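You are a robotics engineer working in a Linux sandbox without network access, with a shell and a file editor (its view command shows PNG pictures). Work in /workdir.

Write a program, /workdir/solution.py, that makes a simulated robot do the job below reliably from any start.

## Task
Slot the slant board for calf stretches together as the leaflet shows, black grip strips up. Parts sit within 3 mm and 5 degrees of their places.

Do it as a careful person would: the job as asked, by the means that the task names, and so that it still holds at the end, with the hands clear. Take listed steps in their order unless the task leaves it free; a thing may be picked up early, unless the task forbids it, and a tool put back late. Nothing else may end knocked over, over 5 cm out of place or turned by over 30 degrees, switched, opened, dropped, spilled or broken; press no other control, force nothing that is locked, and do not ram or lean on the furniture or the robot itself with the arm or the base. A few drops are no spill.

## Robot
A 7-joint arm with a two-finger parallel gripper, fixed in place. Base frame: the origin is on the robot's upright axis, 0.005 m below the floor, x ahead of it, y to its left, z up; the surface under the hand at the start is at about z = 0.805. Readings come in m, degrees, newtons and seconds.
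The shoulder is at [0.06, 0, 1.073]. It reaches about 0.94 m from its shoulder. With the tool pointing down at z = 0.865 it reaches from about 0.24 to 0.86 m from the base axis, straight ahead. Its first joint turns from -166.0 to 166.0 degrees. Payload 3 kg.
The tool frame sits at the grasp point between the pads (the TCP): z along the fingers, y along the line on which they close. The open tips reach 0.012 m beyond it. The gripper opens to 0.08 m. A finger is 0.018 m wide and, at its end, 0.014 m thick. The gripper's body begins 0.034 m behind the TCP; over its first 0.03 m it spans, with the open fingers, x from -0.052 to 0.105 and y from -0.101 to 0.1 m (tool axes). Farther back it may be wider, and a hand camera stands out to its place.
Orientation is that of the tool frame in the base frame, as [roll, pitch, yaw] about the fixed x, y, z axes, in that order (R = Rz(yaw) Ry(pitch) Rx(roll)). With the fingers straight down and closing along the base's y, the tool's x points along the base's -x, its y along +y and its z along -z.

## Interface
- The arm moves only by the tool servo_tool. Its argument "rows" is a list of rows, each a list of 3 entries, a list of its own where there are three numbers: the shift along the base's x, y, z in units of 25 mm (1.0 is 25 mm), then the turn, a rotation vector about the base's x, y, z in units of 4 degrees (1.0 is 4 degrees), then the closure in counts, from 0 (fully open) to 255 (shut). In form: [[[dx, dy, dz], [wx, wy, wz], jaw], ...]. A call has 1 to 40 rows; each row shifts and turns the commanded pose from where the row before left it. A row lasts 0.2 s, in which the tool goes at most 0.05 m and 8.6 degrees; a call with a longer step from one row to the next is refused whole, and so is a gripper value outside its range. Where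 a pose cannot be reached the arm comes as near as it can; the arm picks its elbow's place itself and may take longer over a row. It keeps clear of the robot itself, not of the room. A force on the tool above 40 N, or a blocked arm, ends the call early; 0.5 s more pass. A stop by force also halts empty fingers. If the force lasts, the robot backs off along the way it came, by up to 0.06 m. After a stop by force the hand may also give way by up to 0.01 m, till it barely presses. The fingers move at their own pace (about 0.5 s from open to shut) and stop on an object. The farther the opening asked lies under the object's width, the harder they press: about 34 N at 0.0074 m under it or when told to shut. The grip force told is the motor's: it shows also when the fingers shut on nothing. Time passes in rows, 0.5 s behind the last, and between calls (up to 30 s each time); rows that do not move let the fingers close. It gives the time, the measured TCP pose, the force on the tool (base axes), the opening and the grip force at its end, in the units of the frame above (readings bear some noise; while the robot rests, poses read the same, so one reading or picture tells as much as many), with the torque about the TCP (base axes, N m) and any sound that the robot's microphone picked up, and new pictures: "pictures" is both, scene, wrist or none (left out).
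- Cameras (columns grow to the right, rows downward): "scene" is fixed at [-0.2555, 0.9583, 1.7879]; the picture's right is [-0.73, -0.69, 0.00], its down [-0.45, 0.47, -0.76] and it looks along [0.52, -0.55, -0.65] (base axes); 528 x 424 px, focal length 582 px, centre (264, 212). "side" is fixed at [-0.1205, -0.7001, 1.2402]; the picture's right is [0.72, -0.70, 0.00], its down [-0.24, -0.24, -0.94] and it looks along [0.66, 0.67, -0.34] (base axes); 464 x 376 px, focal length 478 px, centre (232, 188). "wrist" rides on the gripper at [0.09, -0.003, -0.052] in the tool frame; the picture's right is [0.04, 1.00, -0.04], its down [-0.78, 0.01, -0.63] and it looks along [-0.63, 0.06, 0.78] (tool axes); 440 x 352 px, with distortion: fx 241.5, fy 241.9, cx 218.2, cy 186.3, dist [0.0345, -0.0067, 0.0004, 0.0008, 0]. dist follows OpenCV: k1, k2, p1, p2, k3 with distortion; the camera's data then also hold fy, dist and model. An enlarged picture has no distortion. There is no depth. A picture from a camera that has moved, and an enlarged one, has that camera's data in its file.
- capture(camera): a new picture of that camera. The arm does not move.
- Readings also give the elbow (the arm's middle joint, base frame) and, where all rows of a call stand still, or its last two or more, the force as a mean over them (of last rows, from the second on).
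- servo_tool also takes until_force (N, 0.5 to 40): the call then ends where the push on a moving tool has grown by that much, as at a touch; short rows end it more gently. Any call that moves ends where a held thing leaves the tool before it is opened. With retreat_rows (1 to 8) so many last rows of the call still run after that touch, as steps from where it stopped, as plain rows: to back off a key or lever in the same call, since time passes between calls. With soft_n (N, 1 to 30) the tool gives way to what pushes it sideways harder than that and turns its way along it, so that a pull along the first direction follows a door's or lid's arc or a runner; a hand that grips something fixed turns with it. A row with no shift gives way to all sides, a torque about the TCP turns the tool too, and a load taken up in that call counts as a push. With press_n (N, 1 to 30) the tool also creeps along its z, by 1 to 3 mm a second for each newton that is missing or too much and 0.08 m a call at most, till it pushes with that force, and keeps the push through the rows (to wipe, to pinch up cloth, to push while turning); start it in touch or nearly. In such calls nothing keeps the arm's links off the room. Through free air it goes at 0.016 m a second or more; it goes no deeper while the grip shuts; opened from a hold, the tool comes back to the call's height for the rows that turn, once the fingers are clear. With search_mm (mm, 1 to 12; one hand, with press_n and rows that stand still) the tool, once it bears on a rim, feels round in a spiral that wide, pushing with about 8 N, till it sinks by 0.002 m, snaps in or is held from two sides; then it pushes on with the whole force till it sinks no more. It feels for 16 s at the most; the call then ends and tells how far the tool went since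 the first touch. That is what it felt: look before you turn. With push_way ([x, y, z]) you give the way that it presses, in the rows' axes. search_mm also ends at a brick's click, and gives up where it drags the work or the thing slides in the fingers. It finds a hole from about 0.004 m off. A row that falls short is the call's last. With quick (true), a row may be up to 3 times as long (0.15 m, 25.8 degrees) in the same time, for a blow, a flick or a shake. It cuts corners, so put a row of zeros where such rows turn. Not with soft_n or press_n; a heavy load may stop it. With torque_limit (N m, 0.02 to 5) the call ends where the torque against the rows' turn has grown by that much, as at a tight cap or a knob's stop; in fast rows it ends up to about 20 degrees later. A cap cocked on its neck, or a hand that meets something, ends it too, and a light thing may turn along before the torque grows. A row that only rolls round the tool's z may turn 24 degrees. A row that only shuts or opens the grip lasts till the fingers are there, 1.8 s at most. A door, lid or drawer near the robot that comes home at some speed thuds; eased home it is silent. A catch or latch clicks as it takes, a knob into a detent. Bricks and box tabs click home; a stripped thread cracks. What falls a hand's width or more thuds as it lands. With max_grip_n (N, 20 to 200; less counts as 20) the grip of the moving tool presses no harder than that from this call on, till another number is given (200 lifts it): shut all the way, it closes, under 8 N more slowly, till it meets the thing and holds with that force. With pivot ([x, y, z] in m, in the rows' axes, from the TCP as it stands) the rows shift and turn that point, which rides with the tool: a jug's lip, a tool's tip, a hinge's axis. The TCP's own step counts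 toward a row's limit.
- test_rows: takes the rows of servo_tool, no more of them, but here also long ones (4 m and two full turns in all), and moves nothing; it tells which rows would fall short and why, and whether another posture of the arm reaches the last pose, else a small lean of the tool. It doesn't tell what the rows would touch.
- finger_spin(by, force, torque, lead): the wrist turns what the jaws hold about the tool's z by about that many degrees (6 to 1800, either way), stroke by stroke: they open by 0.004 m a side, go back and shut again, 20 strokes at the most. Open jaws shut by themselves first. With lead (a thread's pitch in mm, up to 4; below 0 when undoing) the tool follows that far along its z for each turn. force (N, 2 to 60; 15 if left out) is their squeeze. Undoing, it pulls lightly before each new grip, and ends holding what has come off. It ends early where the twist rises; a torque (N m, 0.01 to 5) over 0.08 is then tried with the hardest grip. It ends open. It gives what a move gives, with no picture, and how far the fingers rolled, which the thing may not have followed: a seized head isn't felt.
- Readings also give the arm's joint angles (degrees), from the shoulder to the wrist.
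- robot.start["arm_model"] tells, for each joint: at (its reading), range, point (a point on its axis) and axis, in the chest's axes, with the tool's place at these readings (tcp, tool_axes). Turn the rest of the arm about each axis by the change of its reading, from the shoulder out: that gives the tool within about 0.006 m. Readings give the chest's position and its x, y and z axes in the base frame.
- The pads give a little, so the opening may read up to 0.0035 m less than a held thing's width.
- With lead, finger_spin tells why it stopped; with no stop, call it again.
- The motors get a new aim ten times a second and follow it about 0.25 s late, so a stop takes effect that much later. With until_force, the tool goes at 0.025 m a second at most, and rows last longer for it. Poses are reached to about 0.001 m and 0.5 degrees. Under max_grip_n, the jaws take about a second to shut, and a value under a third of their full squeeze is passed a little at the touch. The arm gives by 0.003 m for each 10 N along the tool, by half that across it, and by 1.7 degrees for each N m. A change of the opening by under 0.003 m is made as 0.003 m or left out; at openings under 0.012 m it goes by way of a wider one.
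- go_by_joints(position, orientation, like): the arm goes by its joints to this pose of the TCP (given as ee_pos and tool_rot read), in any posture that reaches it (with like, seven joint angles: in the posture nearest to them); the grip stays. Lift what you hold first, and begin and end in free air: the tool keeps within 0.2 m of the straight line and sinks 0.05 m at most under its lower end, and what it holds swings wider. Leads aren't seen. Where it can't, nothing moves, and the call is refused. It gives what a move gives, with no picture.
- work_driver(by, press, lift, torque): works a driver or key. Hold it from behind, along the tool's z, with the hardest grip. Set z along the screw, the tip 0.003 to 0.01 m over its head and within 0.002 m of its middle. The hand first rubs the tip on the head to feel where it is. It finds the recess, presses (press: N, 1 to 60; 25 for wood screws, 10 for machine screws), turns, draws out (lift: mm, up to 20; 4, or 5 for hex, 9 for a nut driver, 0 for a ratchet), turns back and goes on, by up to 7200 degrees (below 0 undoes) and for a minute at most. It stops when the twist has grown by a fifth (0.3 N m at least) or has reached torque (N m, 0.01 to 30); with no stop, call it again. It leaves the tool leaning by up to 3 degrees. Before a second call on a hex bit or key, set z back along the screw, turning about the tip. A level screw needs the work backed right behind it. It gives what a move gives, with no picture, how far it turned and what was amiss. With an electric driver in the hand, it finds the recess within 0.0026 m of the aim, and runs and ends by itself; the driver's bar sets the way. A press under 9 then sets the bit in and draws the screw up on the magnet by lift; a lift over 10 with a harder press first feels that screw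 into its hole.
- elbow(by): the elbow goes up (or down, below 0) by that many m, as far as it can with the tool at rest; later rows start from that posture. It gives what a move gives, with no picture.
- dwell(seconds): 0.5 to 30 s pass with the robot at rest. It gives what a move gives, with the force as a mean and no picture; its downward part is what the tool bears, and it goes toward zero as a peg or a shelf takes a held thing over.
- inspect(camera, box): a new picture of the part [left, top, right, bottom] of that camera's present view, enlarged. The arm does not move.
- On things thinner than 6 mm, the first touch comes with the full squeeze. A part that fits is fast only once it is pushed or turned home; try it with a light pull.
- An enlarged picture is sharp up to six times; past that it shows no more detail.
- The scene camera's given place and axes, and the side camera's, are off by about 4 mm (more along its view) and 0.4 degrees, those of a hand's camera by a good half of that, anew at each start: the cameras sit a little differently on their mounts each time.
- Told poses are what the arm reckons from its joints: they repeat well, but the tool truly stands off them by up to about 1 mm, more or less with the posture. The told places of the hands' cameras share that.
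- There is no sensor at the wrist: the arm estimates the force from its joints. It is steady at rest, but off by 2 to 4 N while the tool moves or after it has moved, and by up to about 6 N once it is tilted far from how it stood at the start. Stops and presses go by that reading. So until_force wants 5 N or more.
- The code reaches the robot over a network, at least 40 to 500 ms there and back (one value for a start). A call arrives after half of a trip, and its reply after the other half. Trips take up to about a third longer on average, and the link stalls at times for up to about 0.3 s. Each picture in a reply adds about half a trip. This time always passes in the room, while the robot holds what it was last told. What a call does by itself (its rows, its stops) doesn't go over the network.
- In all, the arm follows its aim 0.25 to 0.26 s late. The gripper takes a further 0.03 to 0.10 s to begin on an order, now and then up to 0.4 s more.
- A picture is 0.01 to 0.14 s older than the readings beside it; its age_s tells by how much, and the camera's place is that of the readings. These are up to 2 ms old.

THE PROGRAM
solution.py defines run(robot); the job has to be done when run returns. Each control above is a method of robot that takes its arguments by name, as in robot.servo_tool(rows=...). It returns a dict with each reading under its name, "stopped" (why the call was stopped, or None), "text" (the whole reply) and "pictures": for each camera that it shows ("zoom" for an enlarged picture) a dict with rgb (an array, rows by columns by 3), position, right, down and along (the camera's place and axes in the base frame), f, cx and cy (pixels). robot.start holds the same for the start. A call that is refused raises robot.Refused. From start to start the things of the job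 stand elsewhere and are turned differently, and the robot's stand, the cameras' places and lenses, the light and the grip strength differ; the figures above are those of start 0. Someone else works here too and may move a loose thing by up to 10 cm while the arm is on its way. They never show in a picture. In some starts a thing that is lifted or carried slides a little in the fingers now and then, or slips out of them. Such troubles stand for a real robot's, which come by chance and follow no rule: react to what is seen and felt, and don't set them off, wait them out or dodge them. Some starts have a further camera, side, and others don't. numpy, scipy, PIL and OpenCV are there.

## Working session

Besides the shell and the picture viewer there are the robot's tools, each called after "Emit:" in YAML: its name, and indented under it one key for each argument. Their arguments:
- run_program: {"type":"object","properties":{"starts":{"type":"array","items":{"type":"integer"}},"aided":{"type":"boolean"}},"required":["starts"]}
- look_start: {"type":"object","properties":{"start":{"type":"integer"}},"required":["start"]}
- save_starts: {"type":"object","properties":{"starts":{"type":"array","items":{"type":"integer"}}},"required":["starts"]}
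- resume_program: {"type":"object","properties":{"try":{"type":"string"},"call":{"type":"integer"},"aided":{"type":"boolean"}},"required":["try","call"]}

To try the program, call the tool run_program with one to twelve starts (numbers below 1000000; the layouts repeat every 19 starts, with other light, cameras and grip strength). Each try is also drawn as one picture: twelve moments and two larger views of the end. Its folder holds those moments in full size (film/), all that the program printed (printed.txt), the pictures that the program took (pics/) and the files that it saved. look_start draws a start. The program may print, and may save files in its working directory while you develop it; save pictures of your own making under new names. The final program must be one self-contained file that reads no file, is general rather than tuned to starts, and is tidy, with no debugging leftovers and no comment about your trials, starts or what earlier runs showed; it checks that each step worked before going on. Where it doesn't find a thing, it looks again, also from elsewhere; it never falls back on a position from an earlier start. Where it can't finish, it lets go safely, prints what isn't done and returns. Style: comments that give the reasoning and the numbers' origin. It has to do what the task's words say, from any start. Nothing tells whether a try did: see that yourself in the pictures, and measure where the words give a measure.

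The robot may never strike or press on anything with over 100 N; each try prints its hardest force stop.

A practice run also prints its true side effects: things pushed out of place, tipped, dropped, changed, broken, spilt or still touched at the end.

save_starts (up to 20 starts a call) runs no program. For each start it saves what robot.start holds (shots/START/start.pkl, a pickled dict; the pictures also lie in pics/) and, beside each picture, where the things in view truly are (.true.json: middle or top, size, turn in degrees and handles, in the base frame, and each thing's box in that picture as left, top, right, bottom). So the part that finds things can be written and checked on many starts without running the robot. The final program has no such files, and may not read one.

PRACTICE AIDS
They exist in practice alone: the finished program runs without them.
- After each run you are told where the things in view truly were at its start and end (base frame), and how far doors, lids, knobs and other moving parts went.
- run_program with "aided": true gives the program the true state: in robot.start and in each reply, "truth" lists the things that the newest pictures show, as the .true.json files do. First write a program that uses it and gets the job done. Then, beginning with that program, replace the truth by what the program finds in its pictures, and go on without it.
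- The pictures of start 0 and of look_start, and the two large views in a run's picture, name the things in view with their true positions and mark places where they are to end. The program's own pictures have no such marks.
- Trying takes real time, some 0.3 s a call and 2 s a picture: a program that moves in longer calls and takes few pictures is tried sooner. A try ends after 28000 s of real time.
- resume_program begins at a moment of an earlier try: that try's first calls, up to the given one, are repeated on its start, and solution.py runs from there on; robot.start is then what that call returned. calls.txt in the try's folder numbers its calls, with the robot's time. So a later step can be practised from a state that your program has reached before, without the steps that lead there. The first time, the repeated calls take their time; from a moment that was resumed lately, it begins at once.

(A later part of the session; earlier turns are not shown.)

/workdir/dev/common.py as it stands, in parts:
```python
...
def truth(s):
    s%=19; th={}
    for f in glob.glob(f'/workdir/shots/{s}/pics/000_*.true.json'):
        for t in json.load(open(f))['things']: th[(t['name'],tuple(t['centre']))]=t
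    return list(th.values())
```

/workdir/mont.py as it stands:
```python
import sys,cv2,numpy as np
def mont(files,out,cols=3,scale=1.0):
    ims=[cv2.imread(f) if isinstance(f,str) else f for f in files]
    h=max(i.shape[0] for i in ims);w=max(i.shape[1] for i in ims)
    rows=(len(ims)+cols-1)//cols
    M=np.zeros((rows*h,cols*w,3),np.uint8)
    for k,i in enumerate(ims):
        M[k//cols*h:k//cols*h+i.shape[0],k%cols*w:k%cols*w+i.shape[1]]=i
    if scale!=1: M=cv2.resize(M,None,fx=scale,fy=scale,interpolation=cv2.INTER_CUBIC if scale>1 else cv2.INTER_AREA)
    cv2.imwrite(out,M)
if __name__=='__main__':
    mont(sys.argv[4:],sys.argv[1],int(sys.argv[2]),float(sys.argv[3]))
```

```bash
cd /workdir && cat src/50_job.py dev/hooks.py dev/t9.py dev/replay.py dev/show.py dev/ed.py dev/tr.sh
```

```text
class Job:
    def __init__(self, robot):
        self.arm = Arm(robot)
        self.plate = self.held = None
        self.built, self.loose, self.cameras = [], [], []
        # A first guess, good to about 15 mm: the desk is 270 mm below the shoulder.
        self.table, self.scale = self.arm.shoulder[2] - 270, 1.0

    def others(self, part=None):
        parts = [self.plate, self.held] + self.built + self.loose
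        return [other for other in parts if other is not None and other is not part]

    def go(self, goal):
        """Cross over to a pose, with the hand and what it holds above all parts."""
        arm = self.arm
        hang = TIP
        if self.held:
            hang = max(tool[2, 3] - self.held.corners(tool)[:, 2].min() for tool in (arm.aim, goal))
        arm.travel(goal, self.table + 205 + hang)

    # ---- finding the parts ---------------------------------------------------------

    def pictures_of(self, points, distance):
        """Look straight down at each point in turn, from the nearer end of the list."""
        arm, views = self.arm, []
        if norm(points[0] - arm.pose[:3, 3]) > norm(points[-1] - arm.pose[:3, 3]):
            points = points[::-1]
        for point in points:
            self.go(arm.viewpoint(point, distance, bearing(point - arm.shoulder), 20))
            views.append(arm.look(point + box([-220, 220], [-220, 220], [0])))
        return views

    def find_plate(self):
        arm = self.arm
        arc = [carry(shift(*arm.shoulder[:2]) @ turn(azimuth * Z), [500, 0, self.table])
               for azimuth in range(-20, 81, 25)]
        views = self.pictures_of(arc, 520)
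        arm.camera.grey = np.median([view.rgb.mean() for view in views])
        tiles = [tile for tile in work_area(self.table) if norm(tile - arm.shoulder) < 800]
        plates = []
        for scale in (1.0, 0.94, 1.06):
            plates += find_parts(views, "plate", scale, self.table, 1, [], tiles=tiles)
            if plates and plates[-1].score > SURE:
                break
        self.plate = max(plates, key=lambda p: p.score)
        dbg('plates', [(round(p.score, 2), p.pose[:3, 3].round(), p.scale) for p in plates])

    def calibrate(self):
        """Views of the plate from all round give its pose, the kit's scale and the error in
        the camera's told pose; a touch ties the camera's height to the fingertips."""
        arm, plate = self.arm, self.plate
        azimuth = bearing(plate.pose[:3, 3] - arm.shoulder)
        views = []
        for x, distance, hand, pitch in ((0, 400, 0, 30), (0, 330, -80, 10), (-70, 190, 0, 15),
                                         (70, 190, 0, 15), (0, 330, 0, -10), (0, 260, 90, 15),
                                         (0, 330, 170, 0)):
            goal = arm.viewpoint(carry(plate.pose, x * X), distance, azimuth + hand, pitch)
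            arm.travel(goal, self.table + 205 if distance > 200 else 0)
            views.append(arm.look(plate.corners()))
            if len(views) == 1:
                fixed = [arm.look(plate.corners(), Camera(name, picture))
                         for name, picture in arm.robot.start["pictures"].items() if name != "wrist"]
        slack = [10, 10, 15, 0.05, 0.05, 3]
        fit([plate], views, slack, reaches=(16, 16, 12, 8, 8, 5, 3, 2, 1, 0.6), scale_slack=0.05,
            camera_slack=[2.5, 2.5, 5, 0.3, 0.3, 0.3])
        dbg('plate', judge(plate, views), untwist(plate.pose), plate.scale * 100, untwist(arm.camera.error))
        touch = shift(*carry(plate.pose, [15, 0, TIP])) @ self.facing(plate.pose @ turn(90 * Z))
        arm.jaw = arm.counts(0)
        self.go(shift(z=15) @ touch)
        arm.move(shift(z=-8) @ touch, 10, until_force=6)
        arm.nudge(-2 * Z)
        late = touch[2, 3] - arm.pose[2, 3]
        dbg('touch', late, arm.force)
        arm.nudge(40 * Z, 100)
        arm.jaw = arm.counts(FULLY_OPEN)
        arm.camera.error = shift(*(late * arm.mount[2, :3])) @ arm.camera.error
        fit([plate], views, slack, reaches=(1.5, 1, 0.6), scale_slack=0.05,
            camera_slack=[2, 1e-2, 1e-2, 0.3, 0.3, 0.3])
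        dbg('plate', judge(plate, views), untwist(plate.pose), plate.scale * 100, untwist(arm.camera.error))
        self.scale = plate.scale
        self.table = plate.pose[2, 3] - PLATE[2] * plate.scale
        for view in fixed:
            self.line_up(view)

    def line_up(self, view):
        """Correct a fixed camera by its view of the plate; it is told some 10 mm off there."""
        plate, middle, camera = self.plate, self.plate.pose[:3, 3], view.camera
        camera.grey = 1.1 * view.rgb.mean()
        seen = sweep(view, plate, middle[2], 72, 3, [0], 1)[0]
        told, true = unit(carry(inv(view.pose), [seen.pose[:3, 3], middle]))
        camera.error = turn(np.degrees(np.cross(told, true)))
        fit([plate], [view], 1e-4, reaches=(6, 4, 2.5, 1.5, 1), camera_slack=[4, 4, 15, 0.4, 0.4, 0.4])
        dbg('camera', camera.name, judge(plate, [view]), untwist(camera.error), view.id)
        if judge(plate, [view]) > LIKELY:
            self.cameras.append(camera)

    def fixed_views(self, points):
        return [self.arm.look(points, camera) for camera in self.cameras]

    def facing(self, frame):
        """Tool axes, fingers down, with the camera on the robot's side along the frame's x."""
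        way = frame[:3, 0] * np.sign(frame[:3, 0] @ (frame[:3, 3] - self.arm.shoulder))
        return tool_axes(bearing(way))

    def survey(self, wanted):
        """Find the loose parts, which lie on the desk on both sides of the plate and behind it."""
        desk = shift(*self.plate.pose[:2, 3], self.table) @ self.facing(
            self.plate.pose @ turn(90 * Z)) @ DOWN
        spots = [(30, -540), (30, -380), (20, -220), (190, -90), (190, 0), (190, 90), (0, 240),
                 (0, 390), (0, 540)]
        views = self.pictures_of(carry(desk, [(x, y, 30) for x, y in spots]), 470)
        tiles = carry(desk, box([-120, 60, 240], np.arange(-630, 631, 180), [30]))
        self.loose = []
        for name in ("tall rib", "heel bar", "low rib", "slat", "wedge"):
            if name in wanted:
                self.loose += find_parts(views, name, self.scale, self.table, wanted.count(name),
                                         self.others(), tiles=tiles)
        for p in self.loose: dbg('found', p.name, p.score, p.middle(), bearing(p.pose[:3, 0]), lean(p.pose))

    def examine(self, part):
        """Two close looks at a loose part make its pose exact."""
        arm = self.arm
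        heading = bearing(-self.choose_grip(part, 8)[0][:3, 0])
        views = []
        for side in (-1, 1):
            top = carry(part.pose, grip_base(part)[:3, 3])
            goal = arm.viewpoint(top, 260 if part.name == "wedge" else 230, heading, 15)
            self.go(arm.leant_in(goal @ shift(y=55 * side), top))
            views.append(arm.look(part.corners()))
        before = part.pose
        fit([part], views, rest_slack(part), self.others(part))
        part.score = judge(part, views, self.others(part))
        dbg('examine', part.name, part.score, untwist(inv(before) @ part.pose), [v.id for v in views])

    # ---- picking up ----------------------------------------------------------------

    def choose_grip(self, part, depth):
        """The best tool pose and opening for taking the part from above."""
        arm, base = self.arm, part.pose @ grip_base(part)
        solids = [planes for other in self.others(part) for planes in other.solids()]
        options = []
        towards = np.sign(base[:3, 1] @ (base[:3, 3] - arm.shoulder))
        for flip, slide, pitch, roll in itertools.product(
                (0, 180), (0, -12, 12, -24, 24), (0, 10, -10, 20), (0, 2, -2, 4, -4, 6, -6, 8, -8, 11, -11, 14, -14)):
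            tool = (base @ shift(slide, 0, TIP - depth) @ turn(towards * roll * X) @ turn(flip * Z)
                    @ turn(180 * X) @ turn(pitch * Y))
            hand = arm.polar(tool)[3]
            if arm.spare_reach(tool) > 4 and -118 < hand < 195:
                cost = abs(slide) / 12 + abs(pitch) / 10 + abs(roll) / 2
                if part.name == "wedge":
                    cost += 3 * (flip != 0)
                else:
                    cost += abs(hand - 20) / 100
                options += [(cost + loss, tool, grip_width(part) + 2 * room)
                            for loss, room in ((0, 8), (0.2, 5), (0.6, 3), (1.5, 1.8))]
        for _, tool, opening in sorted(options, key=lambda option: option[0]):
            points = carry(tool, hand_points(opening, arm.mount[0, 3]))
            if depth_in(points, solids).max() < -1.2:
                return tool, opening
        raise Trouble(f"the hand can't get at the {part.name}")

    def pick(self, part, depth):
        arm = self.arm
        self.examine(part)
        tool, opening = self.choose_grip(part, depth)
        dbg('grip', untwist(inv(part.pose @ grip_base(part) @ turn(180 * X)) @ tool), opening, arm.spare_reach(tool), arm.polar(tool))
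        arm.jaw = arm.counts(opening)
        self.go(arm.drawn_in(tool @ shift(z=-depth - 20), 2))
        before = part.pose
        view = arm.look(part.corners())
        fit([part], [view], [1, 1, 0.3, 0.2, 0.2, 1], self.others(part), reaches=(2.5, 1.5, 1, 0.6))
        dbg('hover', judge(part, [view], self.others(part)), untwist(inv(before) @ part.pose), view.id)
        tool = part.pose @ inv(before) @ tool
        arm.move(tool @ shift(z=-depth - 5), 60)
        if arm.move(tool, 25, until_force=9):
            raise Trouble(f"the fingers met something at the {part.name}")
        arm.set_jaws(0)
        self.loose.remove(part)
        self.held = part.at(self.between_pads(inv(arm.pose) @ part.pose, part), held=True)
        self.held.score = 1
        arm.move(arm.drawn_in(shift(z=30) @ arm.aim, 2), 60)

    @staticmethod
    def between_pads(frame, part):
        """The nearest pose in the tool's frame that has the part's faces flat on the pads."""
        across = frame[:3, 1] * np.sign(frame[1, 1])
        frame = turn(np.degrees(np.cross(across, Y))) @ frame
        return shift(y=-frame[1, 3]) @ frame

    def check_hold(self):
        """Measure how the part sits in the fingers."""
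        arm, held = self.arm, self.held
        if abs(arm.opening - grip_width(held) + 1.5) > 3:
            raise Trouble(f"the {held.name} is not in the fingers")
        views = [arm.look(carry(arm.pose, box([5, 88], [-20, 20], [-8])))]
        views += self.fixed_views(held.corners(arm.pose))
        for some in (views[:2], views):
            seen = held.at(held.pose, held=True)
            fit([seen], some, [0.5, 0.2, 0.5, 0.1, 0.3, 0.1], self.others(held), reaches=(2, 1.5, 1, 0.6))
            dbg('hold', len(some), [round(judge(q, [v], self.others(held)), 2) for q in (held, seen) for v in some], untwist(inv(held.pose) @ seen.pose), [v.id for v in some])
        seen.score = judge(seen, views, self.others(held))
        for drop, pitch in itertools.product((0, 5, 10), (0, -5, 5, -10, 10)):
            if seen.score > SURE:
                break
            slid = held.at(shift(z=drop) @ turn(pitch * Y) @ held.pose, held=True)
            fit([slid], views, [5, 0.05, 5, 0.03, 5, 0.03], self.others(held), reaches=(5, 3, 2, 1, 0.6))
            slid.score = judge(slid, views, self.others(held))
            if slid.score > seen.score + 0.05:
                seen = slid
                dbg('SLID', seen.score, untwist(seen.pose @ inv(held.pose)))
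        held.pose = seen.pose

    # ---- putting together ----------------------------------------------------------

    def measure_build(self, views, parts):
        """Update the poses of the plate and of the given parts on it."""
        before = self.plate.pose
        fit([self.plate], views, [5, 5, 0.05, 0.02, 0.02, 2], self.others(self.plate),
            reaches=(7, 4, 2.5, 1.5, 1, 0.6))
        for part in self.built:
            part.pose = self.plate.pose @ inv(before) @ part.pose
        dbg('build', judge(self.plate, views, self.others()), untwist(inv(before) @ self.plate.pose), [v.id for v in views])
        if parts:
            fit(parts, views, [1, 1, 0.7, 0.5, 0.3, 1], self.others(), reaches=(2, 1.2, 0.8, 0.6))
        for part in parts:
            part.score = judge(part, views, self.others())
            dbg('  ', part.name, part.score, untwist(inv(self.plate.pose @ part.place) @ part.pose))

    def seat(self, name, place):
        """Where the part has to go, by the parts that carry it, and its mating points."""
        goal, scale = self.plate.pose @ place, self.scale
        if name in RIBS:
            return goal, box([-RIBS[name][1], RIBS[name][1]], [0], [-TAB]) * scale
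        if name == "wedge":
            mates = np.array([(x, 0, z) for x, z in WEDGE_NOTCHES]) * scale
            carriers = [part for part in self.built if part.name in RIBS]
        else:
            mates = box([-GAUGE, GAUGE], [0], [-BARS[name][2]]) * scale
            carriers = [part for part in self.built if part.name == "wedge"]
        ideal, actual = carry(goal, mates), []
        for point in ideal:
            carrier = max(carriers, key=lambda part: depth_in(point, part.solids()))
            actual.append(carry(carrier.pose @ inv(self.plate.pose @ carrier.place), point))
        swing = wrap(bearing(actual[1] - actual[0]) - bearing(ideal[1] - ideal[0]))
        dbg('seat', (np.array(actual) - ideal) @ goal[:3, :3], swing)
        return shift(*np.mean(actual, 0)) @ turn(swing * Z) @ shift(*-ideal.mean(0)) @ goal, mates

    def place(self, place):
        arm, held, scale = self.arm, self.held, self.scale
        name = held.name
        place = min(twins(name, place), key=lambda frame: abs(
            arm.polar(self.plate.pose @ frame @ inv(held.pose))[3] - 20))
        carriers = [p for p in self.built if (p.name in RIBS if name == "wedge" else name in BARS and p.name == "wedge")]
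        goal, mates = self.seat(name, place)
        above = {"wedge": 105, "tall rib": 40, "low rib": 75}.get(name, 60)
        views = []
        for side in (-1, 1):
            frame = shift(z=above) @ goal @ shift(y=40 * side) @ inv(held.pose)
            self.go(frame) if side < 0 else arm.move(frame)
            views.append(arm.look(self.plate.corners()))
        self.measure_build(views, carriers)
        goal, mates = self.seat(name, place)
        up = goal[:3, 2]
        tilt, stop = 0.0, 0.0
        if name == "slat":
            depth = TIP - held.pose[2, 3]
            tilt, stop = entry_tilt(self.built[-1].name, scale, depth)
            dbg('entry', depth, tilt, stop)
        middle = carry(goal, mates).mean(0)
        leaning = shift(*middle) @ turn(tilt * self.plate.pose[:3, 1]) @ shift(*-middle) @ goal
        gates = np.array({"wedge": [85, 43, 23], "tall rib": [TAB], "low rib": [TAB]}.get(name, [PEG_LENGTH])) * scale

        def tool(height):
            return shift(*(height * up)) @ leaning @ inv(held.pose)

        def height(frame):
            return (carry(frame @ held.pose, mates).mean(0) - middle) @ up

        def show(what):
            dbg(what, ((carry(arm.pose @ held.pose, mates) - carry(goal, mates)) @ goal[:3, :3]).ravel(), 'aim', height(arm.aim), 'stop', stop)

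        arm.move(tool(gates[0] + 30))
        arm.move(tool(gates[0] + 15), 60)
        self.check_hold()
        clear = gates[0] + 1.5 + HOLE_RADIUS * np.sin(np.radians(tilt))
        arm.move(tool(clear), 20, until_force=7)
        arm.settle(tool(clear), carry(held.pose, mates), up)
        show('settled')
        for gate in gates:
            if height(arm.aim) > gate + 5:
                arm.nudge((gate + 1 - height(arm.aim)) * up, 15, until_force=7)
                show('at gate %.1f' % gate)
            arm.stir(-up, min(height(arm.aim) - max(gate - 2, stop - 0.3), 5), 1.8)
            show('stirred')
        for radius in (2.2, 3, 3, 4):
            arm.nudge((stop - (0.3 if name == "slat" else 3) - height(arm.aim)) * up, 8, until_force=7)
            show('lowered')
            if height(arm.pose) < stop + 2:
                break
            arm.stir(-up, 2.5, radius)
            show('stirred')
        else:
            raise Trouble(f"the {name} does not go in")
        part = held.at(goal)
        arm.set_jaws(grip_width(held) + 10)
        self.held = None
        arm.move(arm.aim @ shift(z=-45), 50)
        part.place = place
        self.built.append(part)
        if name == "slat":
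            dbg('released', [v.id for v in self.fixed_views(part.corners())])
            part.pose = goal
            press = goal @ shift(z=TIP) @ turn(180 * X) @ turn(180 * Z * (arm.pose[:3, 0] @ goal[:3, 0] < 0))
            arm.jaw = arm.counts(0)
            arm.move(press @ shift(z=-25), 60)
            arm.move(press @ shift(z=3), 15, until_force=10)
            dbg('pressed', untwist(inv(press) @ arm.pose))
            arm.move(press @ shift(z=-45), 80)
        arm.jaw = arm.counts(FULLY_OPEN)
        top = carry(part.pose, grip_base(part)[:3, 3])
        views = []
        heading = bearing(-arm.pose[:3, 0])
        for side in (-1, 1):
            self.go(arm.viewpoint(top, 230, heading, 15) @ shift(y=55 * side))
            views.append(arm.look(self.plate.corners()))
        self.measure_build(views, [part])
        q = part.at(part.pose); more = views + self.fixed_views(part.corners())
        fit([q], more, [1, 1, 1, 1, 1, 1], self.others(part)); dbg('   with fixed', [round(judge(q, [v], self.others(part)), 2) for v in more], untwist(inv(self.plate.pose @ part.place) @ q.pose))


    def prepare(self):
        self.find_plate()
        self.calibrate()
        near = -np.sign(self.plate.pose[:3, 1] @ (self.plate.pose[:3, 3] - self.arm.shoulder))
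        self.steps = leaflet(self.scale, near)
        self.survey([name for name, _ in self.steps])

    def step(self):
        name, place = self.steps[len(self.built)]
        part = min((p for p in self.loose if p.name == name), key=lambda p: norm(p.middle() - self.plate.middle()) * (-1 if name == 'slat' else 1))
        self.pick(part, 25 if name not in BARS else 16 if name == "heel bar" else 8 if self.built[-1].name == "heel bar" else 10)
        self.place(place)


def run(robot):
    job = Job(robot)
    try:
        job.prepare()
        while len(job.built) < len(job.steps):
            job.step()
    except Trouble as trouble:
        print(trouble); dbg(trouble)

# ---- development hooks ----
import pickle, time, traceback
_LOG = []; _T0 = time.time(); _views = []; _ov = {}; _f = open('trace.txt', 'w')
def dbg(*a):
    print(*[np.round(x, 2) if isinstance(x, (np.ndarray, float, np.floating)) else x for x in a], file=_f, flush=True)
np.set_printoptions(suppress=True, linewidth=200, legacy='1.25')
class _Spy:
    def __init__(s, r): s.r = r; s.start = r.start; s.Refused = r.Refused; s.n = 0; s.truth = {}
    def __getattr__(s, k):
        def f(**a):
            s.n += 1
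            r = getattr(s.r, k)(**a)
            if 'truth' in r and k == 'inspect': _LOG.append((s.n, r['truth']))
            if 'ee_pos' in r:
                extra = [l for l in r['text'].split('\n') if l.split(':')[0] not in ('time_s','ee_pos','tool_rot','wrist_force','wrist_torque','gripper_width','finger_force','joint angles','elbow','chest position','chest axes','mean force',"joints allow a turn about the tool's z of")]
                dbg('   #%d t%.0f' % (s.n, r['time_s']), len(a.get('rows', [])), {q: v for q, v in a.items() if q not in ('rows', 'push_way')} or '', np.array(r['ee_pos']) * 1000, 'F', r['wrist_force'], 'w', round(r['gripper_width'] * 1000, 1), r['finger_force'], 'q', np.array(r['joint angles']).astype(int), *extra)
            return r
        return f
_look = Arm.look
def look(self, *a, **k):
    v = _look(self, *a, **k); v.id = self.robot.n; _views.append((v.id, v.tool, self.opening, _cams.index(v.camera), v.hand)); return v
Arm.look = look
_send = Arm.send
def send(self, *a, **k):
    r = _send(self, *a, **k); _f.seek(_f.tell() - 1); dbg(' lag', (self.pose - self.aim)[:3, 3].round(1), untwist(self.pose @ inv(self.aim))[3:].round(1)); return r
Arm.send = send
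_judge = judge
def judge(part, views, others=(), *a, **k):
    sc = _judge(part, views, others, *a, **k)
    for v in views:
        pts = v.edge_points(part, others)[0]
        _ov.setdefault(getattr(v, 'id', 0), []).append((part.name, part.held, part.pose, part.scale, sc, v.project(carry(part.stretched(v.tool), pts)).astype('f2')))
    return sc
RESUME = None
import io
class _P(pickle.Pickler):
    def persistent_id(s, o):
        if isinstance(o, _Spy): return ('spy',)
        if isinstance(o, Shape): return ('shape', [k for k, v in SHAPES.items() if v is o][0])
        if isinstance(o, type) and globals().get(o.__name__) is o and o.__module__ == Job.__module__: return ('class', o.__name__)
_step = Job.step
def step(self):
    dbg('=====', self.steps[min(len(self.built), 9)][0], self.arm.robot.n)
    with open('state_%d.pkl' % self.arm.robot.n, 'wb') as f: _P(f).dump(self.__dict__)
    return _step(self)
Job.step = step
_prepare = Job.prepare
def prepare(self):
    if not RESUME: return _prepare(self)
    spy = self.arm.robot
    class U(pickle.Unpickler):
        def persistent_load(s, p): return spy if p[0] == 'spy' else SHAPES[p[1]] if p[0] == 'shape' else globals()[p[1]]
    self.__dict__.update(U(io.BytesIO(_STATE)).load()); spy.n = RESUME; self.arm.take(spy.start); _cams[:] = [self.arm.camera] + self.cameras
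Job.prepare = prepare
_ainit = Arm.__init__
def _arminit(self, robot):
    if RESUME: self.robot = robot; self.shoulder = np.array([60, 0, 1073.])
    else: _ainit(self, robot)
Arm.__init__ = _arminit
_run = run
def run(robot):
    spy = _Spy(robot)
    try: _run(spy)
    except Exception: dbg(traceback.format_exc()); raise
    finally:
        dbg('real', time.time() - _T0, 'cpu', time.process_time())
        pickle.dump(dict(truth=_LOG, views=_views, ov=_ov, cam=[(c.error, c.grey) for c in _cams]), open('log.pkl', 'wb'))
_cams = []; _ci = Camera.__init__
def _cinit(self, *a): _ci(self, *a); _cams.append(self)
Camera.__init__ = _cinit
from replay import *
def survey_views(d):
    L,D,ids,cam=load_run('/workdir/runs/'+d); W=[w[0] for w in L['views'] if len(w)<4 or w[3]==0]
    return [D[i] for i in W[12:21]]
KIT=['tall rib','low rib','heel bar']+['wedge']*2+['slat']*5
if __name__=='__main__':
  for d in sys.argv[1:]:
    st=int(d.split('start')[1]); V=survey_views(d)
    s=true_scale(st); TP=true_poses(truth(st),s); P=[Part(n,F,s) for n,F,_ in TP if n=='plate']; table=P[0].pose[2,3]-20*s
    t0=time.time(); n=len(lines_in(V,table)); t1=time.time()
    Q=find_parts(V,KIT+list(set(KIT)),s,table,P)
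    print(st,n,' '.join('%s%d/%d/%d%s'%(p.name[0],p.score*100,p.rough*100,p.rank,'' if err(p,TP)[0]<6 and abs(err(p,TP)[1])<3 else '(X%d L%d)'%(err(p,TP)[0],lean(p.pose))) for p in sorted(Q,key=lambda p:(p.name,-p.score))),'%.0f+%.0fs'%(t1-t0,time.time()-t1),flush=True)
from tfind import *
def load_run(d,cam=None):
    L=pickle.load(open(d+'/log.pkl','rb')); F=sorted(glob.glob(d+'/pics/*_zoom.png'),key=lambda f:int(f.split('/')[-1].split('_')[0]))
    cams=[Camera() for _ in L['cam']]; cam=cams[0]
    for c,(e,g) in zip(cams,L['cam']): c.error,c.grey=e,g
    class D(dict):
        def __missing__(s,n):
            k=ids.index(n); f=F[k]; c=json.load(open(f[:-3]+'json')); c['rgb']=cv2.imread(f)[...,::-1]; w=L['views'][k]; s[n]=View(c,cams[w[3]] if len(w)>3 else cam,w[1],[carry(w[1],b) for b in hand_blocks(w[2])]); s[n].id=n
            if len(w)>3: s[n].hand=w[4]
            return s[n]
    ids=[v[0] for v in L['views']]
    return L,D(),ids,cam
def overlay(v,parts,others=(),k=1.5):
    im=cv2.resize((255*(v.rgb[...,::-1]/255)**.8).astype('u1'),None,fx=k,fy=k,interpolation=cv2.INTER_CUBIC)
    for p in parts:
        for q in v.project(carry(p.stretched(v.tool),v.edge_points(p,list(parts)+list(others))[0])): cv2.circle(im,tuple(np.round(((q+.5)*k-.5)*8).astype(int)),5,(0,255,0),-1,cv2.LINE_AA,3)
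    return im
np.set_printoptions(suppress=True,linewidth=200,precision=2)
import sys,pickle,cv2,numpy as np,glob
sys.path.insert(0,'/workdir')
from mont import mont
d=glob.glob(f'/workdir/runs/{sys.argv[1]}')[0]; L=pickle.load(open(d+'/log.pkl','rb')); cols=int(sys.argv[2]); k=float(sys.argv[3]); ims=[]; F=sorted(glob.glob(d+'/pics/*_zoom.png'),key=lambda f:int(f.split('/')[-1].split('_')[0]))
for a in sys.argv[4:]:
    n=abs(int(a)); im=cv2.imread(F[[v[0] for v in L['views']].index(n)]); im=(255*(im/255.)**.8).astype('u1'); im=cv2.resize(im,None,fx=k,fy=k,interpolation=cv2.INTER_CUBIC if k>1 else cv2.INTER_AREA)
    for name,held,P,s,sc,px in L['ov'].get(int(a),[]):
        for p in px.astype('f4'): cv2.circle(im,tuple(np.round(((p+.5)*k-.5)*8).astype(int)),5,(0,255,0) if sc>.5 else (0,0,255),-1,cv2.LINE_AA,3)
    cv2.putText(im,str(n),(3,14),0,.5,(0,255,255)); ims.append(im)
mont(ims,'/workdir/pics/a.png',cols)
def sub(p,a,b,new):
    p='/workdir/'+p; s=open(p).read(); i=s.index(a); j=s.index(b,i) if b else len(s); open(p,'w').write(s[:i]+new+s[j:])
def rep(p,a,b):
    p='/workdir/'+p; s=open(p).read(); assert s.count(a)==1,(p,a,s.count(a)); open(p,'w').write(s.replace(a,b))
#!/bin/bash
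# tr.sh RUN FROMPATTERN [N]  : compact trace
sed -n "/$2/,\$p" /workdir/runs/$1/trace.txt | sed -E 's/ q \[[^]]*\]//; s/ +/ /g; s/\[ /[/g; s/the force on the tool changed by as much as was asked; the commanded pose now lies on the row.s line, as far along as the tool got/TOUCH/' | cut -c1-${4:-330} | head -${3:-60}
```

```bash
cd /workdir && cat dev/src_v1/35_find.py; grep -n "def plan" -A45 dev/src_v1/30_vision.py; ls runs shots; cat dev/colstat.py dev/common.py
```

```text
# Scores of judge(): true parts get 0.6 to 0.95, look-alikes in the room about half of that.
SURE, LIKELY = 0.65, 0.45


def resting(name, scale, height, place, roll=0.0):
    """A part at rest on a level surface, upright or rolled about its length."""
    part = Part(name, turn(roll * X), scale)
    middle, foot = part.middle(), part.corners()[:, 2].min()
    return part.at(shift(place[0] - middle[0], place[1] - middle[1], height - foot) @ part.pose)


def rest_slack(part):
    """Slack for fit(): what lies may lean on a felt board's edge, what stands is upright."""
    stands = part.name not in BARS and lean(part.pose) < 30
    return [10, 10, 8, 0.3, 0.3, 5] if stands else [8, 8, 8, 5, 5, 5]


def candidates(view, name, scale, table, place, radius, rolls, others):
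    """Rough poses for a part of that name within `radius` of a place."""
    # All but the plate and the wedges look the same after half a turn.
    turns = np.arange(0, 360, 3.0) if name in ("plate", "wedge") else np.arange(0, 180, 4.0)
    height = table if name == "plate" else table + 0.75 * FELT
    return [found for roll in rolls for found in
            sweep(view, resting(name, scale, height, place, roll), table, radius, 5, turns, 3,
                  others)]


def sharpen(rough, view, views, table, others):
    """A rough pose from one view made exact with all views, and judged."""
    part = sweep(view, rough, table, 6, 2, np.arange(-3, 3.1), 1)[0]
    if part.name == "plate":
        fit([part], views, rest_slack(part), others, (8, 5, 3, 2, 1), scale_slack=0.05)
    else:
        fit([part], [view], np.array(rest_slack(part)) / 4, others, (2.5, 1.5))
        fit([part], views, rest_slack(part), others)
    part.score = judge(part, views, others)
    return part


def views_on(views, point):
    """The views that show the point's surroundings, the fullest and steepest first."""
    around = point + box([-120, -40, 40, 120], [-120, -40, 40, 120], [0])
    worth = {view: unit(view.eye - point)[2] * view.shows(around).mean() for view in views}
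    return [view for view in sorted(worth, key=worth.get, reverse=True) if worth[view] > 0.4]


def has_colours(view, name, tile):
    """Whether the part's main colour shows anywhere on the tile."""
    spread = np.arange(-100, 101, 4)
    pixels = view.project(tile + box(spread, spread, [0]))
    return view.colours(sample(view.rgb, pixels))[SHAPES[name].colours[-1]].sum() > 40


def work_area(height, spacing=180):
    """Middles of the tiles that cover what the arm can reach in front of the robot."""
    tiles = box(np.arange(-180, 1000, spacing), np.arange(-900, 1000, spacing), [height])
    reach = norm(tiles[:, :2] - (60, 0), axis=1)
    return tiles[(reach > 250) & (reach < 980)]


def find_parts(views, name, scale, table, wanted, known, rolls=(0,), tiles=None):
    """Up to `wanted` parts of that name besides the known ones, the surest first."""
    roughs = []
    for tile in work_area(table + 30) if tiles is None else tiles:
        for view in views_on(views, tile)[:3]:
            if has_colours(view, name, tile):
                roughs += [(rough, view) for rough in
                           candidates(view, name, scale, table, tile, 95, rolls, known)]
    roughs.sort(key=lambda pair: -pair[0].score)
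    found, tried = [], []
    for rough, view in roughs:
        sure = [part for part in found if part.score > SURE]
        if len(sure) >= wanted or len(tried) >= 50 or rough.score < 0.15:
            break
        again = any(np.less(apart(rough.pose, frame), (6, 4)).all() for frame in tried)
        if not again and not clash(rough, list(known) + sure):
            tried.append(rough.pose)
            near = [v for v in views if v is view or v.shows(rough.corners()).mean() > 0.6]
            near.sort(key=lambda v: norm(v.eye - view.eye))
            part = sharpen(rough, view, near[:4], table, list(known) + sure)
            # In a single view the grain of the desk can pass for almost any outline.
            part.score *= 1 if len(near) > 1 else 0.7
            part.rank = len(tried)
            if -20 < part.corners()[:, 2].min() - table < 30:
                found.append(part)
    chosen = []
    for part in sorted(found, key=lambda p: -p.score):
        if part.score > LIKELY and not clash(part, list(known) + chosen):
            chosen.append(part)
    return chosen[:wanted]
135:    def plan(self, height, cell):
136-        """The picture redrawn as a ground plan on a level plane, as maps of how near an
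137-        edge of each direction is, followed by the four colour maps.
138-
139-        Returns the maps and the place of their first cell."""
140-        key = round(height), cell
141-        if key not in self.plans:
142-            eye = self.eye
143-            corners = box([0, self.size[0]], [0, self.size[1]], [self.focal])
144-            rays = (corners - np.r_[self.centre, 0]) @ self.pose[:3, :3].T
145-            spread = rays[:, :2] / np.maximum(-rays[:, 2:], 1) * (eye[2] - height)
146-            middle = spread.mean(0) if abs(spread).max() < 1500 else 0 * spread[0]
147-            spread = np.clip(spread, middle - 650, middle + 650) + eye[:2]
148-            origin, end = spread.min(0) - 2 * cell, spread.max(0) + 2 * cell
149-            xs, ys = np.meshgrid(*map(np.arange, origin, end, (cell, cell)), indexing="ij")
150-            pixels = self.project(np.dstack([xs, ys, 0 * xs + height]))
151-            rgb = sample(self.rgb, pixels)
152-            tone = np.log(rgb + 15) @ self.OPPONENT.T
153-            by_x = cv2.Sobel(tone, -1, 0, 1, scale=0.25)
154-            by_y = cv2.Sobel(tone, -1, 1, 0, scale=0.25)
155-            cosine, sine = dot(by_x, by_x) - dot(by_y, by_y), 2 * dot(by_x, by_y)
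156-            power = np.hypot(cosine, sine)
157-            # Wood grain gives steps of up to 10 %, which count half.
158-            strength, normal = power / (power + 0.1 ** 2), np.arctan2(sine, cosine) / 2
159-            inside = self.frames(pixels)
160-            maps = []
161-            for angle in np.arange(self.DIRECTIONS) * np.pi / self.DIRECTIONS:
162-                edge = (strength * np.sin(normal - angle) ** 8 * inside).astype(np.float32)
163-                maps.append(cv2.GaussianBlur(cv2.dilate(edge, np.ones((3, 3))), (0, 0), 0.8))
164-            self.plans[key] = (255 * np.r_[maps, self.colours(rgb) * inside]).astype(np.uint8), origin
165-        return self.plans[key]
166-
167-
168-def facing_patches(part, view):
169-    """The part's colour patches that face the camera, in the base frame."""
170-    frame = part.stretched(view.tool)
171-    points, normals = np.split(part.shape.patches, 2, axis=1)
172-    facing = dot(normals, unit(carry(inv(frame), view.eye) - points)) > 0.3
173-    return carry(frame, points[facing]), part.shape.colours[facing]
174-
175-
176-def sweep(view, part, table, radius, step, turns, count, others=()):
177-    """The best of the poses that come of sliding and turning the part where it rests."""
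178-    cell = max(step / 2, 1.0)
179-    maps, origin = view.plan(table, cell)
180-    eye, middle = view.eye, part.middle()
runs:
002_start1
003_start0
004_start0
005_start0
006_start0
006_start1
006_start10
006_start11
006_start2
006_start3
006_start4
006_start5
006_start6
006_start7
006_start8
006_start9
007_start0
007_start13
007_start14
007_start17
008_start0
009_start0
009_start5
010_start1
010_start5
011_start5
011_start8
012_start5
012_start8

shots:
0
1
10
11
12
13
14
15
16
17
18
2
3
4
5
6
7
8
9
from common import *
for f in ('10_geom','20_parts'): exec(open(f'/workdir/src/{f}.py').read())
NAMES={'base plate':'plate','low cross rib':'low rib','tall cross rib':'tall rib','wedge side':'wedge','heel bar':'heel bar','tread slat':'slat'}
def true_poses(things,s):
    out=[]
    for t in things:
        if t['name'] in NAMES:
            n=NAMES[t['name']]; c=SHAPES[n].corners; mid=(c.min(0)+c.max(0))/2*s
            out.append((n,shift(*np.array(t['centre'])*1000)@turn(Z*(t['yaw']+(0 if n in('plate','wedge') else 90)))@shift(*-mid),t['tilt']))
    return out
def true_scale(st):
    a=b=0
    for t in truth(st):
        for n,d in (('base plate',(290,170)),('wedge side',(260,0)),('low cross rib',(0,154)),('heel bar',(0,160)),('rib board',(260,205)),('wedge board',(300,0))):
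            if t['name']==n: a+=np.dot(d,t['size'][:2])*1000; b+=np.dot(d,d)
    return a/b
if __name__=='__main__':
  for st in range(12):
    s=true_scale(st); L=pickle.load(open(f'runs/006_start{st}/log.pkl','rb'))[:5]; acc={}; med=[]
    for a,r in L:
        c=r['pictures']['zoom']; T=inv(pose(np.c_[c['right'],c['down'],c['along']],c['position']*1000)); im=np.log(cv2.GaussianBlur(c['rgb'].astype('f4'),(0,0),.8)+8)
        med.append(int(c['rgb'].mean()))
        tool=pose(Rotation.from_euler('xyz',a['tool_rot'],degrees=True).as_matrix(),np.array(a['ee_pos'])*1000)
        def samp(k,P):
            q=carry(T,P); u=(q[:,:2]/q[:,2:]*c['f']+[c['cx'],c['cy']]).astype(int); ok=(u>0).all(1)&(u<[440,350]).all(1)
            acc.setdefault(k,[]).extend(im[u[ok,1],u[ok,0]])
        samp('fin',carry(tool,[[9,56,-13],[9,-56,-13],[9,58,-17],[9,-58,-17]]))
        for n,F,tl in true_poses(truth(st),s):
            sh=SHAPES[n]
            for col in set(sh.colours):
                m=(sh.colours==col)&(sh.patches[:,5]>.5); samp(n[:2]+str(col),carry(F,sh.patches[m,:3]*s))
    o=''
    for k,v in acc.items():
        if k=='lo0' or not v: continue
        v=np.median(v,0); o+=' %s %3d %3d %3d |'%(k,np.exp(v.mean()),100*(v[0]-v[1]),100*(v[1]-v[2]))
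    print(st,round(s,3),o,med)
import json,pickle,glob,sys,numpy as np
sys.path.insert(0,'/workdir')
from mont import mont
def truth(s):
    s%=19; th={}
    for f in glob.glob(f'/workdir/shots/{s}/pics/000_*.true.json'):
        for t in json.load(open(f))['things']: th[(t['name'],tuple(t['centre']))]=t
    return list(th.values())
```

View /workdir/start0/pics/000_scene.png

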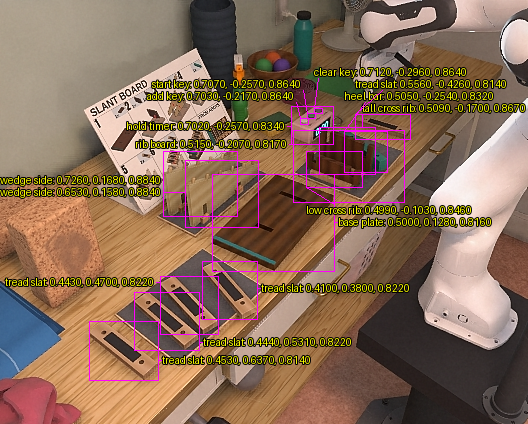

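```bash
cd /workdir && cat dev/tfind.py; sed -n 176,215p dev/src_v1/30_vision.py; ls runs/012_start5 runs/012_start5/film; python3 -c "
import sys; sys.path.insert(0,'dev')
from common import *
for t in truth(0): print(t['name'], np.round(np.array(t['centre'])*1000), np.round(np.array(t['size'])*1000), t['yaw'], t['tilt'])
"
```

```text
from colstat import *
import time
for f in ('30_vision','35_find'): exec(open(f'/workdir/src/{f}.py').read())
def tool_of(a): return pose(Rotation.from_euler('xyz',a['tool_rot'],degrees=True).as_matrix(),np.array(a['ee_pos'])*1000)
def err(p,TP):
    best=None
    for n,F,tl in TP:
        if n==p.name:
            d=p.middle()-Part(n,F,p.scale).middle(); a=wrap(bearing(p.pose[:3,0])-bearing(F[:3,0]))
            if n not in('plate','wedge'): a=wrap(2*a)/2
            if best is None or norm(d)<best[0]: best=(norm(d),a)
    return best
if __name__=='__main__':
  for st in map(int,sys.argv[1:]):
    s=true_scale(st); L=pickle.load(open(f'runs/006_start{st}/log.pkl','rb'))[:5]; cam=Camera()
    V=[View(r['pictures']['zoom'],cam,tool_of(a),80) for a,r in L]; cam.grey=np.median([v.rgb.mean() for v in V])
    TP=true_poses(truth(st),s); table=[F[2,3] for n,F,_ in TP if n=='plate'][0]-20*s; known=[]; t0=time.time(); o=''
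    for n,k in (('plate',1),('tall rib',1),('heel bar',1),('low rib',1),('wedge',2),('slat',5)):
        P=find_parts(V,n,s,table,k+1,known); known+=P[:k]
        o+=' %s:'%n[:2]+' '.join('%d/%d%s'%(p.score*100,p.rough*100,'' if err(p,TP)[0]<6 and abs(err(p,TP)[1])<3 else '(X%d)'%err(p,TP)[0]) for p in P)
    print(st,o,'%.0fs'%(time.time()-t0),flush=True)
def sweep(view, part, table, radius, step, turns, count, others=()):
    """The best of the poses that come of sliding and turning the part where it rests."""
    cell = max(step / 2, 1.0)
    maps, origin = view.plan(table, cell)
    eye, middle = view.eye, part.middle()
    moves = np.arange(-radius, radius + step / 2, step)
    frames = [shift(*middle) @ turn(angle * Z) @ shift(*-middle) @ part.pose for angle in turns]

    def look_up(points, layers):
        gain = (eye[2] - table) / (eye[2] - points[:, 2:])
        rows, columns = (
            np.clip(np.rint((eye[k] + (points[:, k:k + 1] + moves - eye[k]) * gain - origin[k])
                            / cell), 0, maps.shape[k + 1] - 1).astype(np.int32) for k in (0, 1))
        rows = (rows + layers[:, None].astype(np.int32) * maps.shape[1]) * maps.shape[2]
        return maps.ravel().take(rows[:, :, None] + columns[:, None, :])

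    scores = np.zeros((len(frames), len(moves), len(moves)), np.float32)
    for score, frame in zip(scores, frames):
        turned = part.at(frame)
        stretched = turned.stretched()
        points, tangents, _, kinds = part.shape.edges_from(carry(inv(stretched), eye))
        if LONG not in kinds or SHORT not in kinds:
            continue
        some = np.concatenate([thinned(np.flatnonzero(kinds == kind), 36) for kind in (LONG, SHORT)])
        points, tangents = carry(stretched, points[some]), tangents[some] @ frame[:3, :3].T
        flat = tangents[:, :2] + (points - eye)[:, :2] * tangents[:, 2:] / (eye[2] - points[:, 2:])
        layers = np.rint(bearing(flat.T) / 180 * View.DIRECTIONS) % View.DIRECTIONS
        near = look_up(points, layers).reshape((2, -1) + score.shape)
        score += np.sqrt((near.mean(1, np.float32) / 255).prod(0))
        patches, colours = facing_patches(turned, view)
        agree = look_up(patches, View.DIRECTIONS + colours)
        for colour in set(colours):
            score *= agree[colours == colour].mean(0, np.float32) / 255
    spots = box(middle[0] + moves, middle[1] + moves, [part.corners()[:, 2].min() + 7])
    for other in others:
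        scores *= (depth_in(spots, other.solids()) < -3).reshape(len(moves), -1)
    found = []
    for _ in range(count):
        k, i, j = np.unravel_index(scores.argmax(), scores.shape)
        found.append(part.at(shift(moves[i], moves[j]) @ frames[k]))
runs/012_start5:
calls.txt
film
film.png
log.pkl
pics
printed.txt
solution.py
state_108.pkl
state_144.pkl
state_48.pkl
state_78.pkl
trace.txt

runs/012_start5/film:
00_0s.png
01_12s.png
02_41s.png
03_63s.png
04_75s.png
05_123s.png
06_149s.png
07_167s.png
08_187s.png
09_209s.png
10_254s.png
11_278s.png
base plate [500. 128. 816.] [305. 179.  21.] -78.0 0
low cross rib [ 499. -103.  846.] [ 13. 162.  61.] 99.0 0
tall cross rib [ 509. -170.  867.] [ 13. 162. 102.] 99.0 0
wedge side [653. 158. 884.] [274.  13. 141.] 98.0 0
wedge side [726. 168. 884.] [274.  13. 141.] 98.0 0
heel bar [ 505. -254.  832.] [ 27. 168.  36.] 76.0 0
tread slat [444. 531. 822.] [ 38. 168.  17.] 90.0 0
tread slat [443. 470. 822.] [ 38. 168.  17.] 83.0 0
tread slat [410. 380. 822.] [ 38. 168.  17.] -102.0 0
tread slat [453. 637. 814.] [ 38. 168.  17.] -86.0 0
tread slat [ 556. -426.  814.] [ 38. 168.  17.] -78.0 0
rib board [ 515. -207.  817.] [274. 216.  23.] -81.0 0Traceback (most recent call last):
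  File "<string>", line 4, in <module>
    for t in truth(0): print(t['name'], np.round(np.array(t['centre'])*1000), np.round(np.array(t['size'])*1000), t['yaw'], t['tilt'])
                                                                                                ~^^^^^^^^
KeyError: 'size'
```

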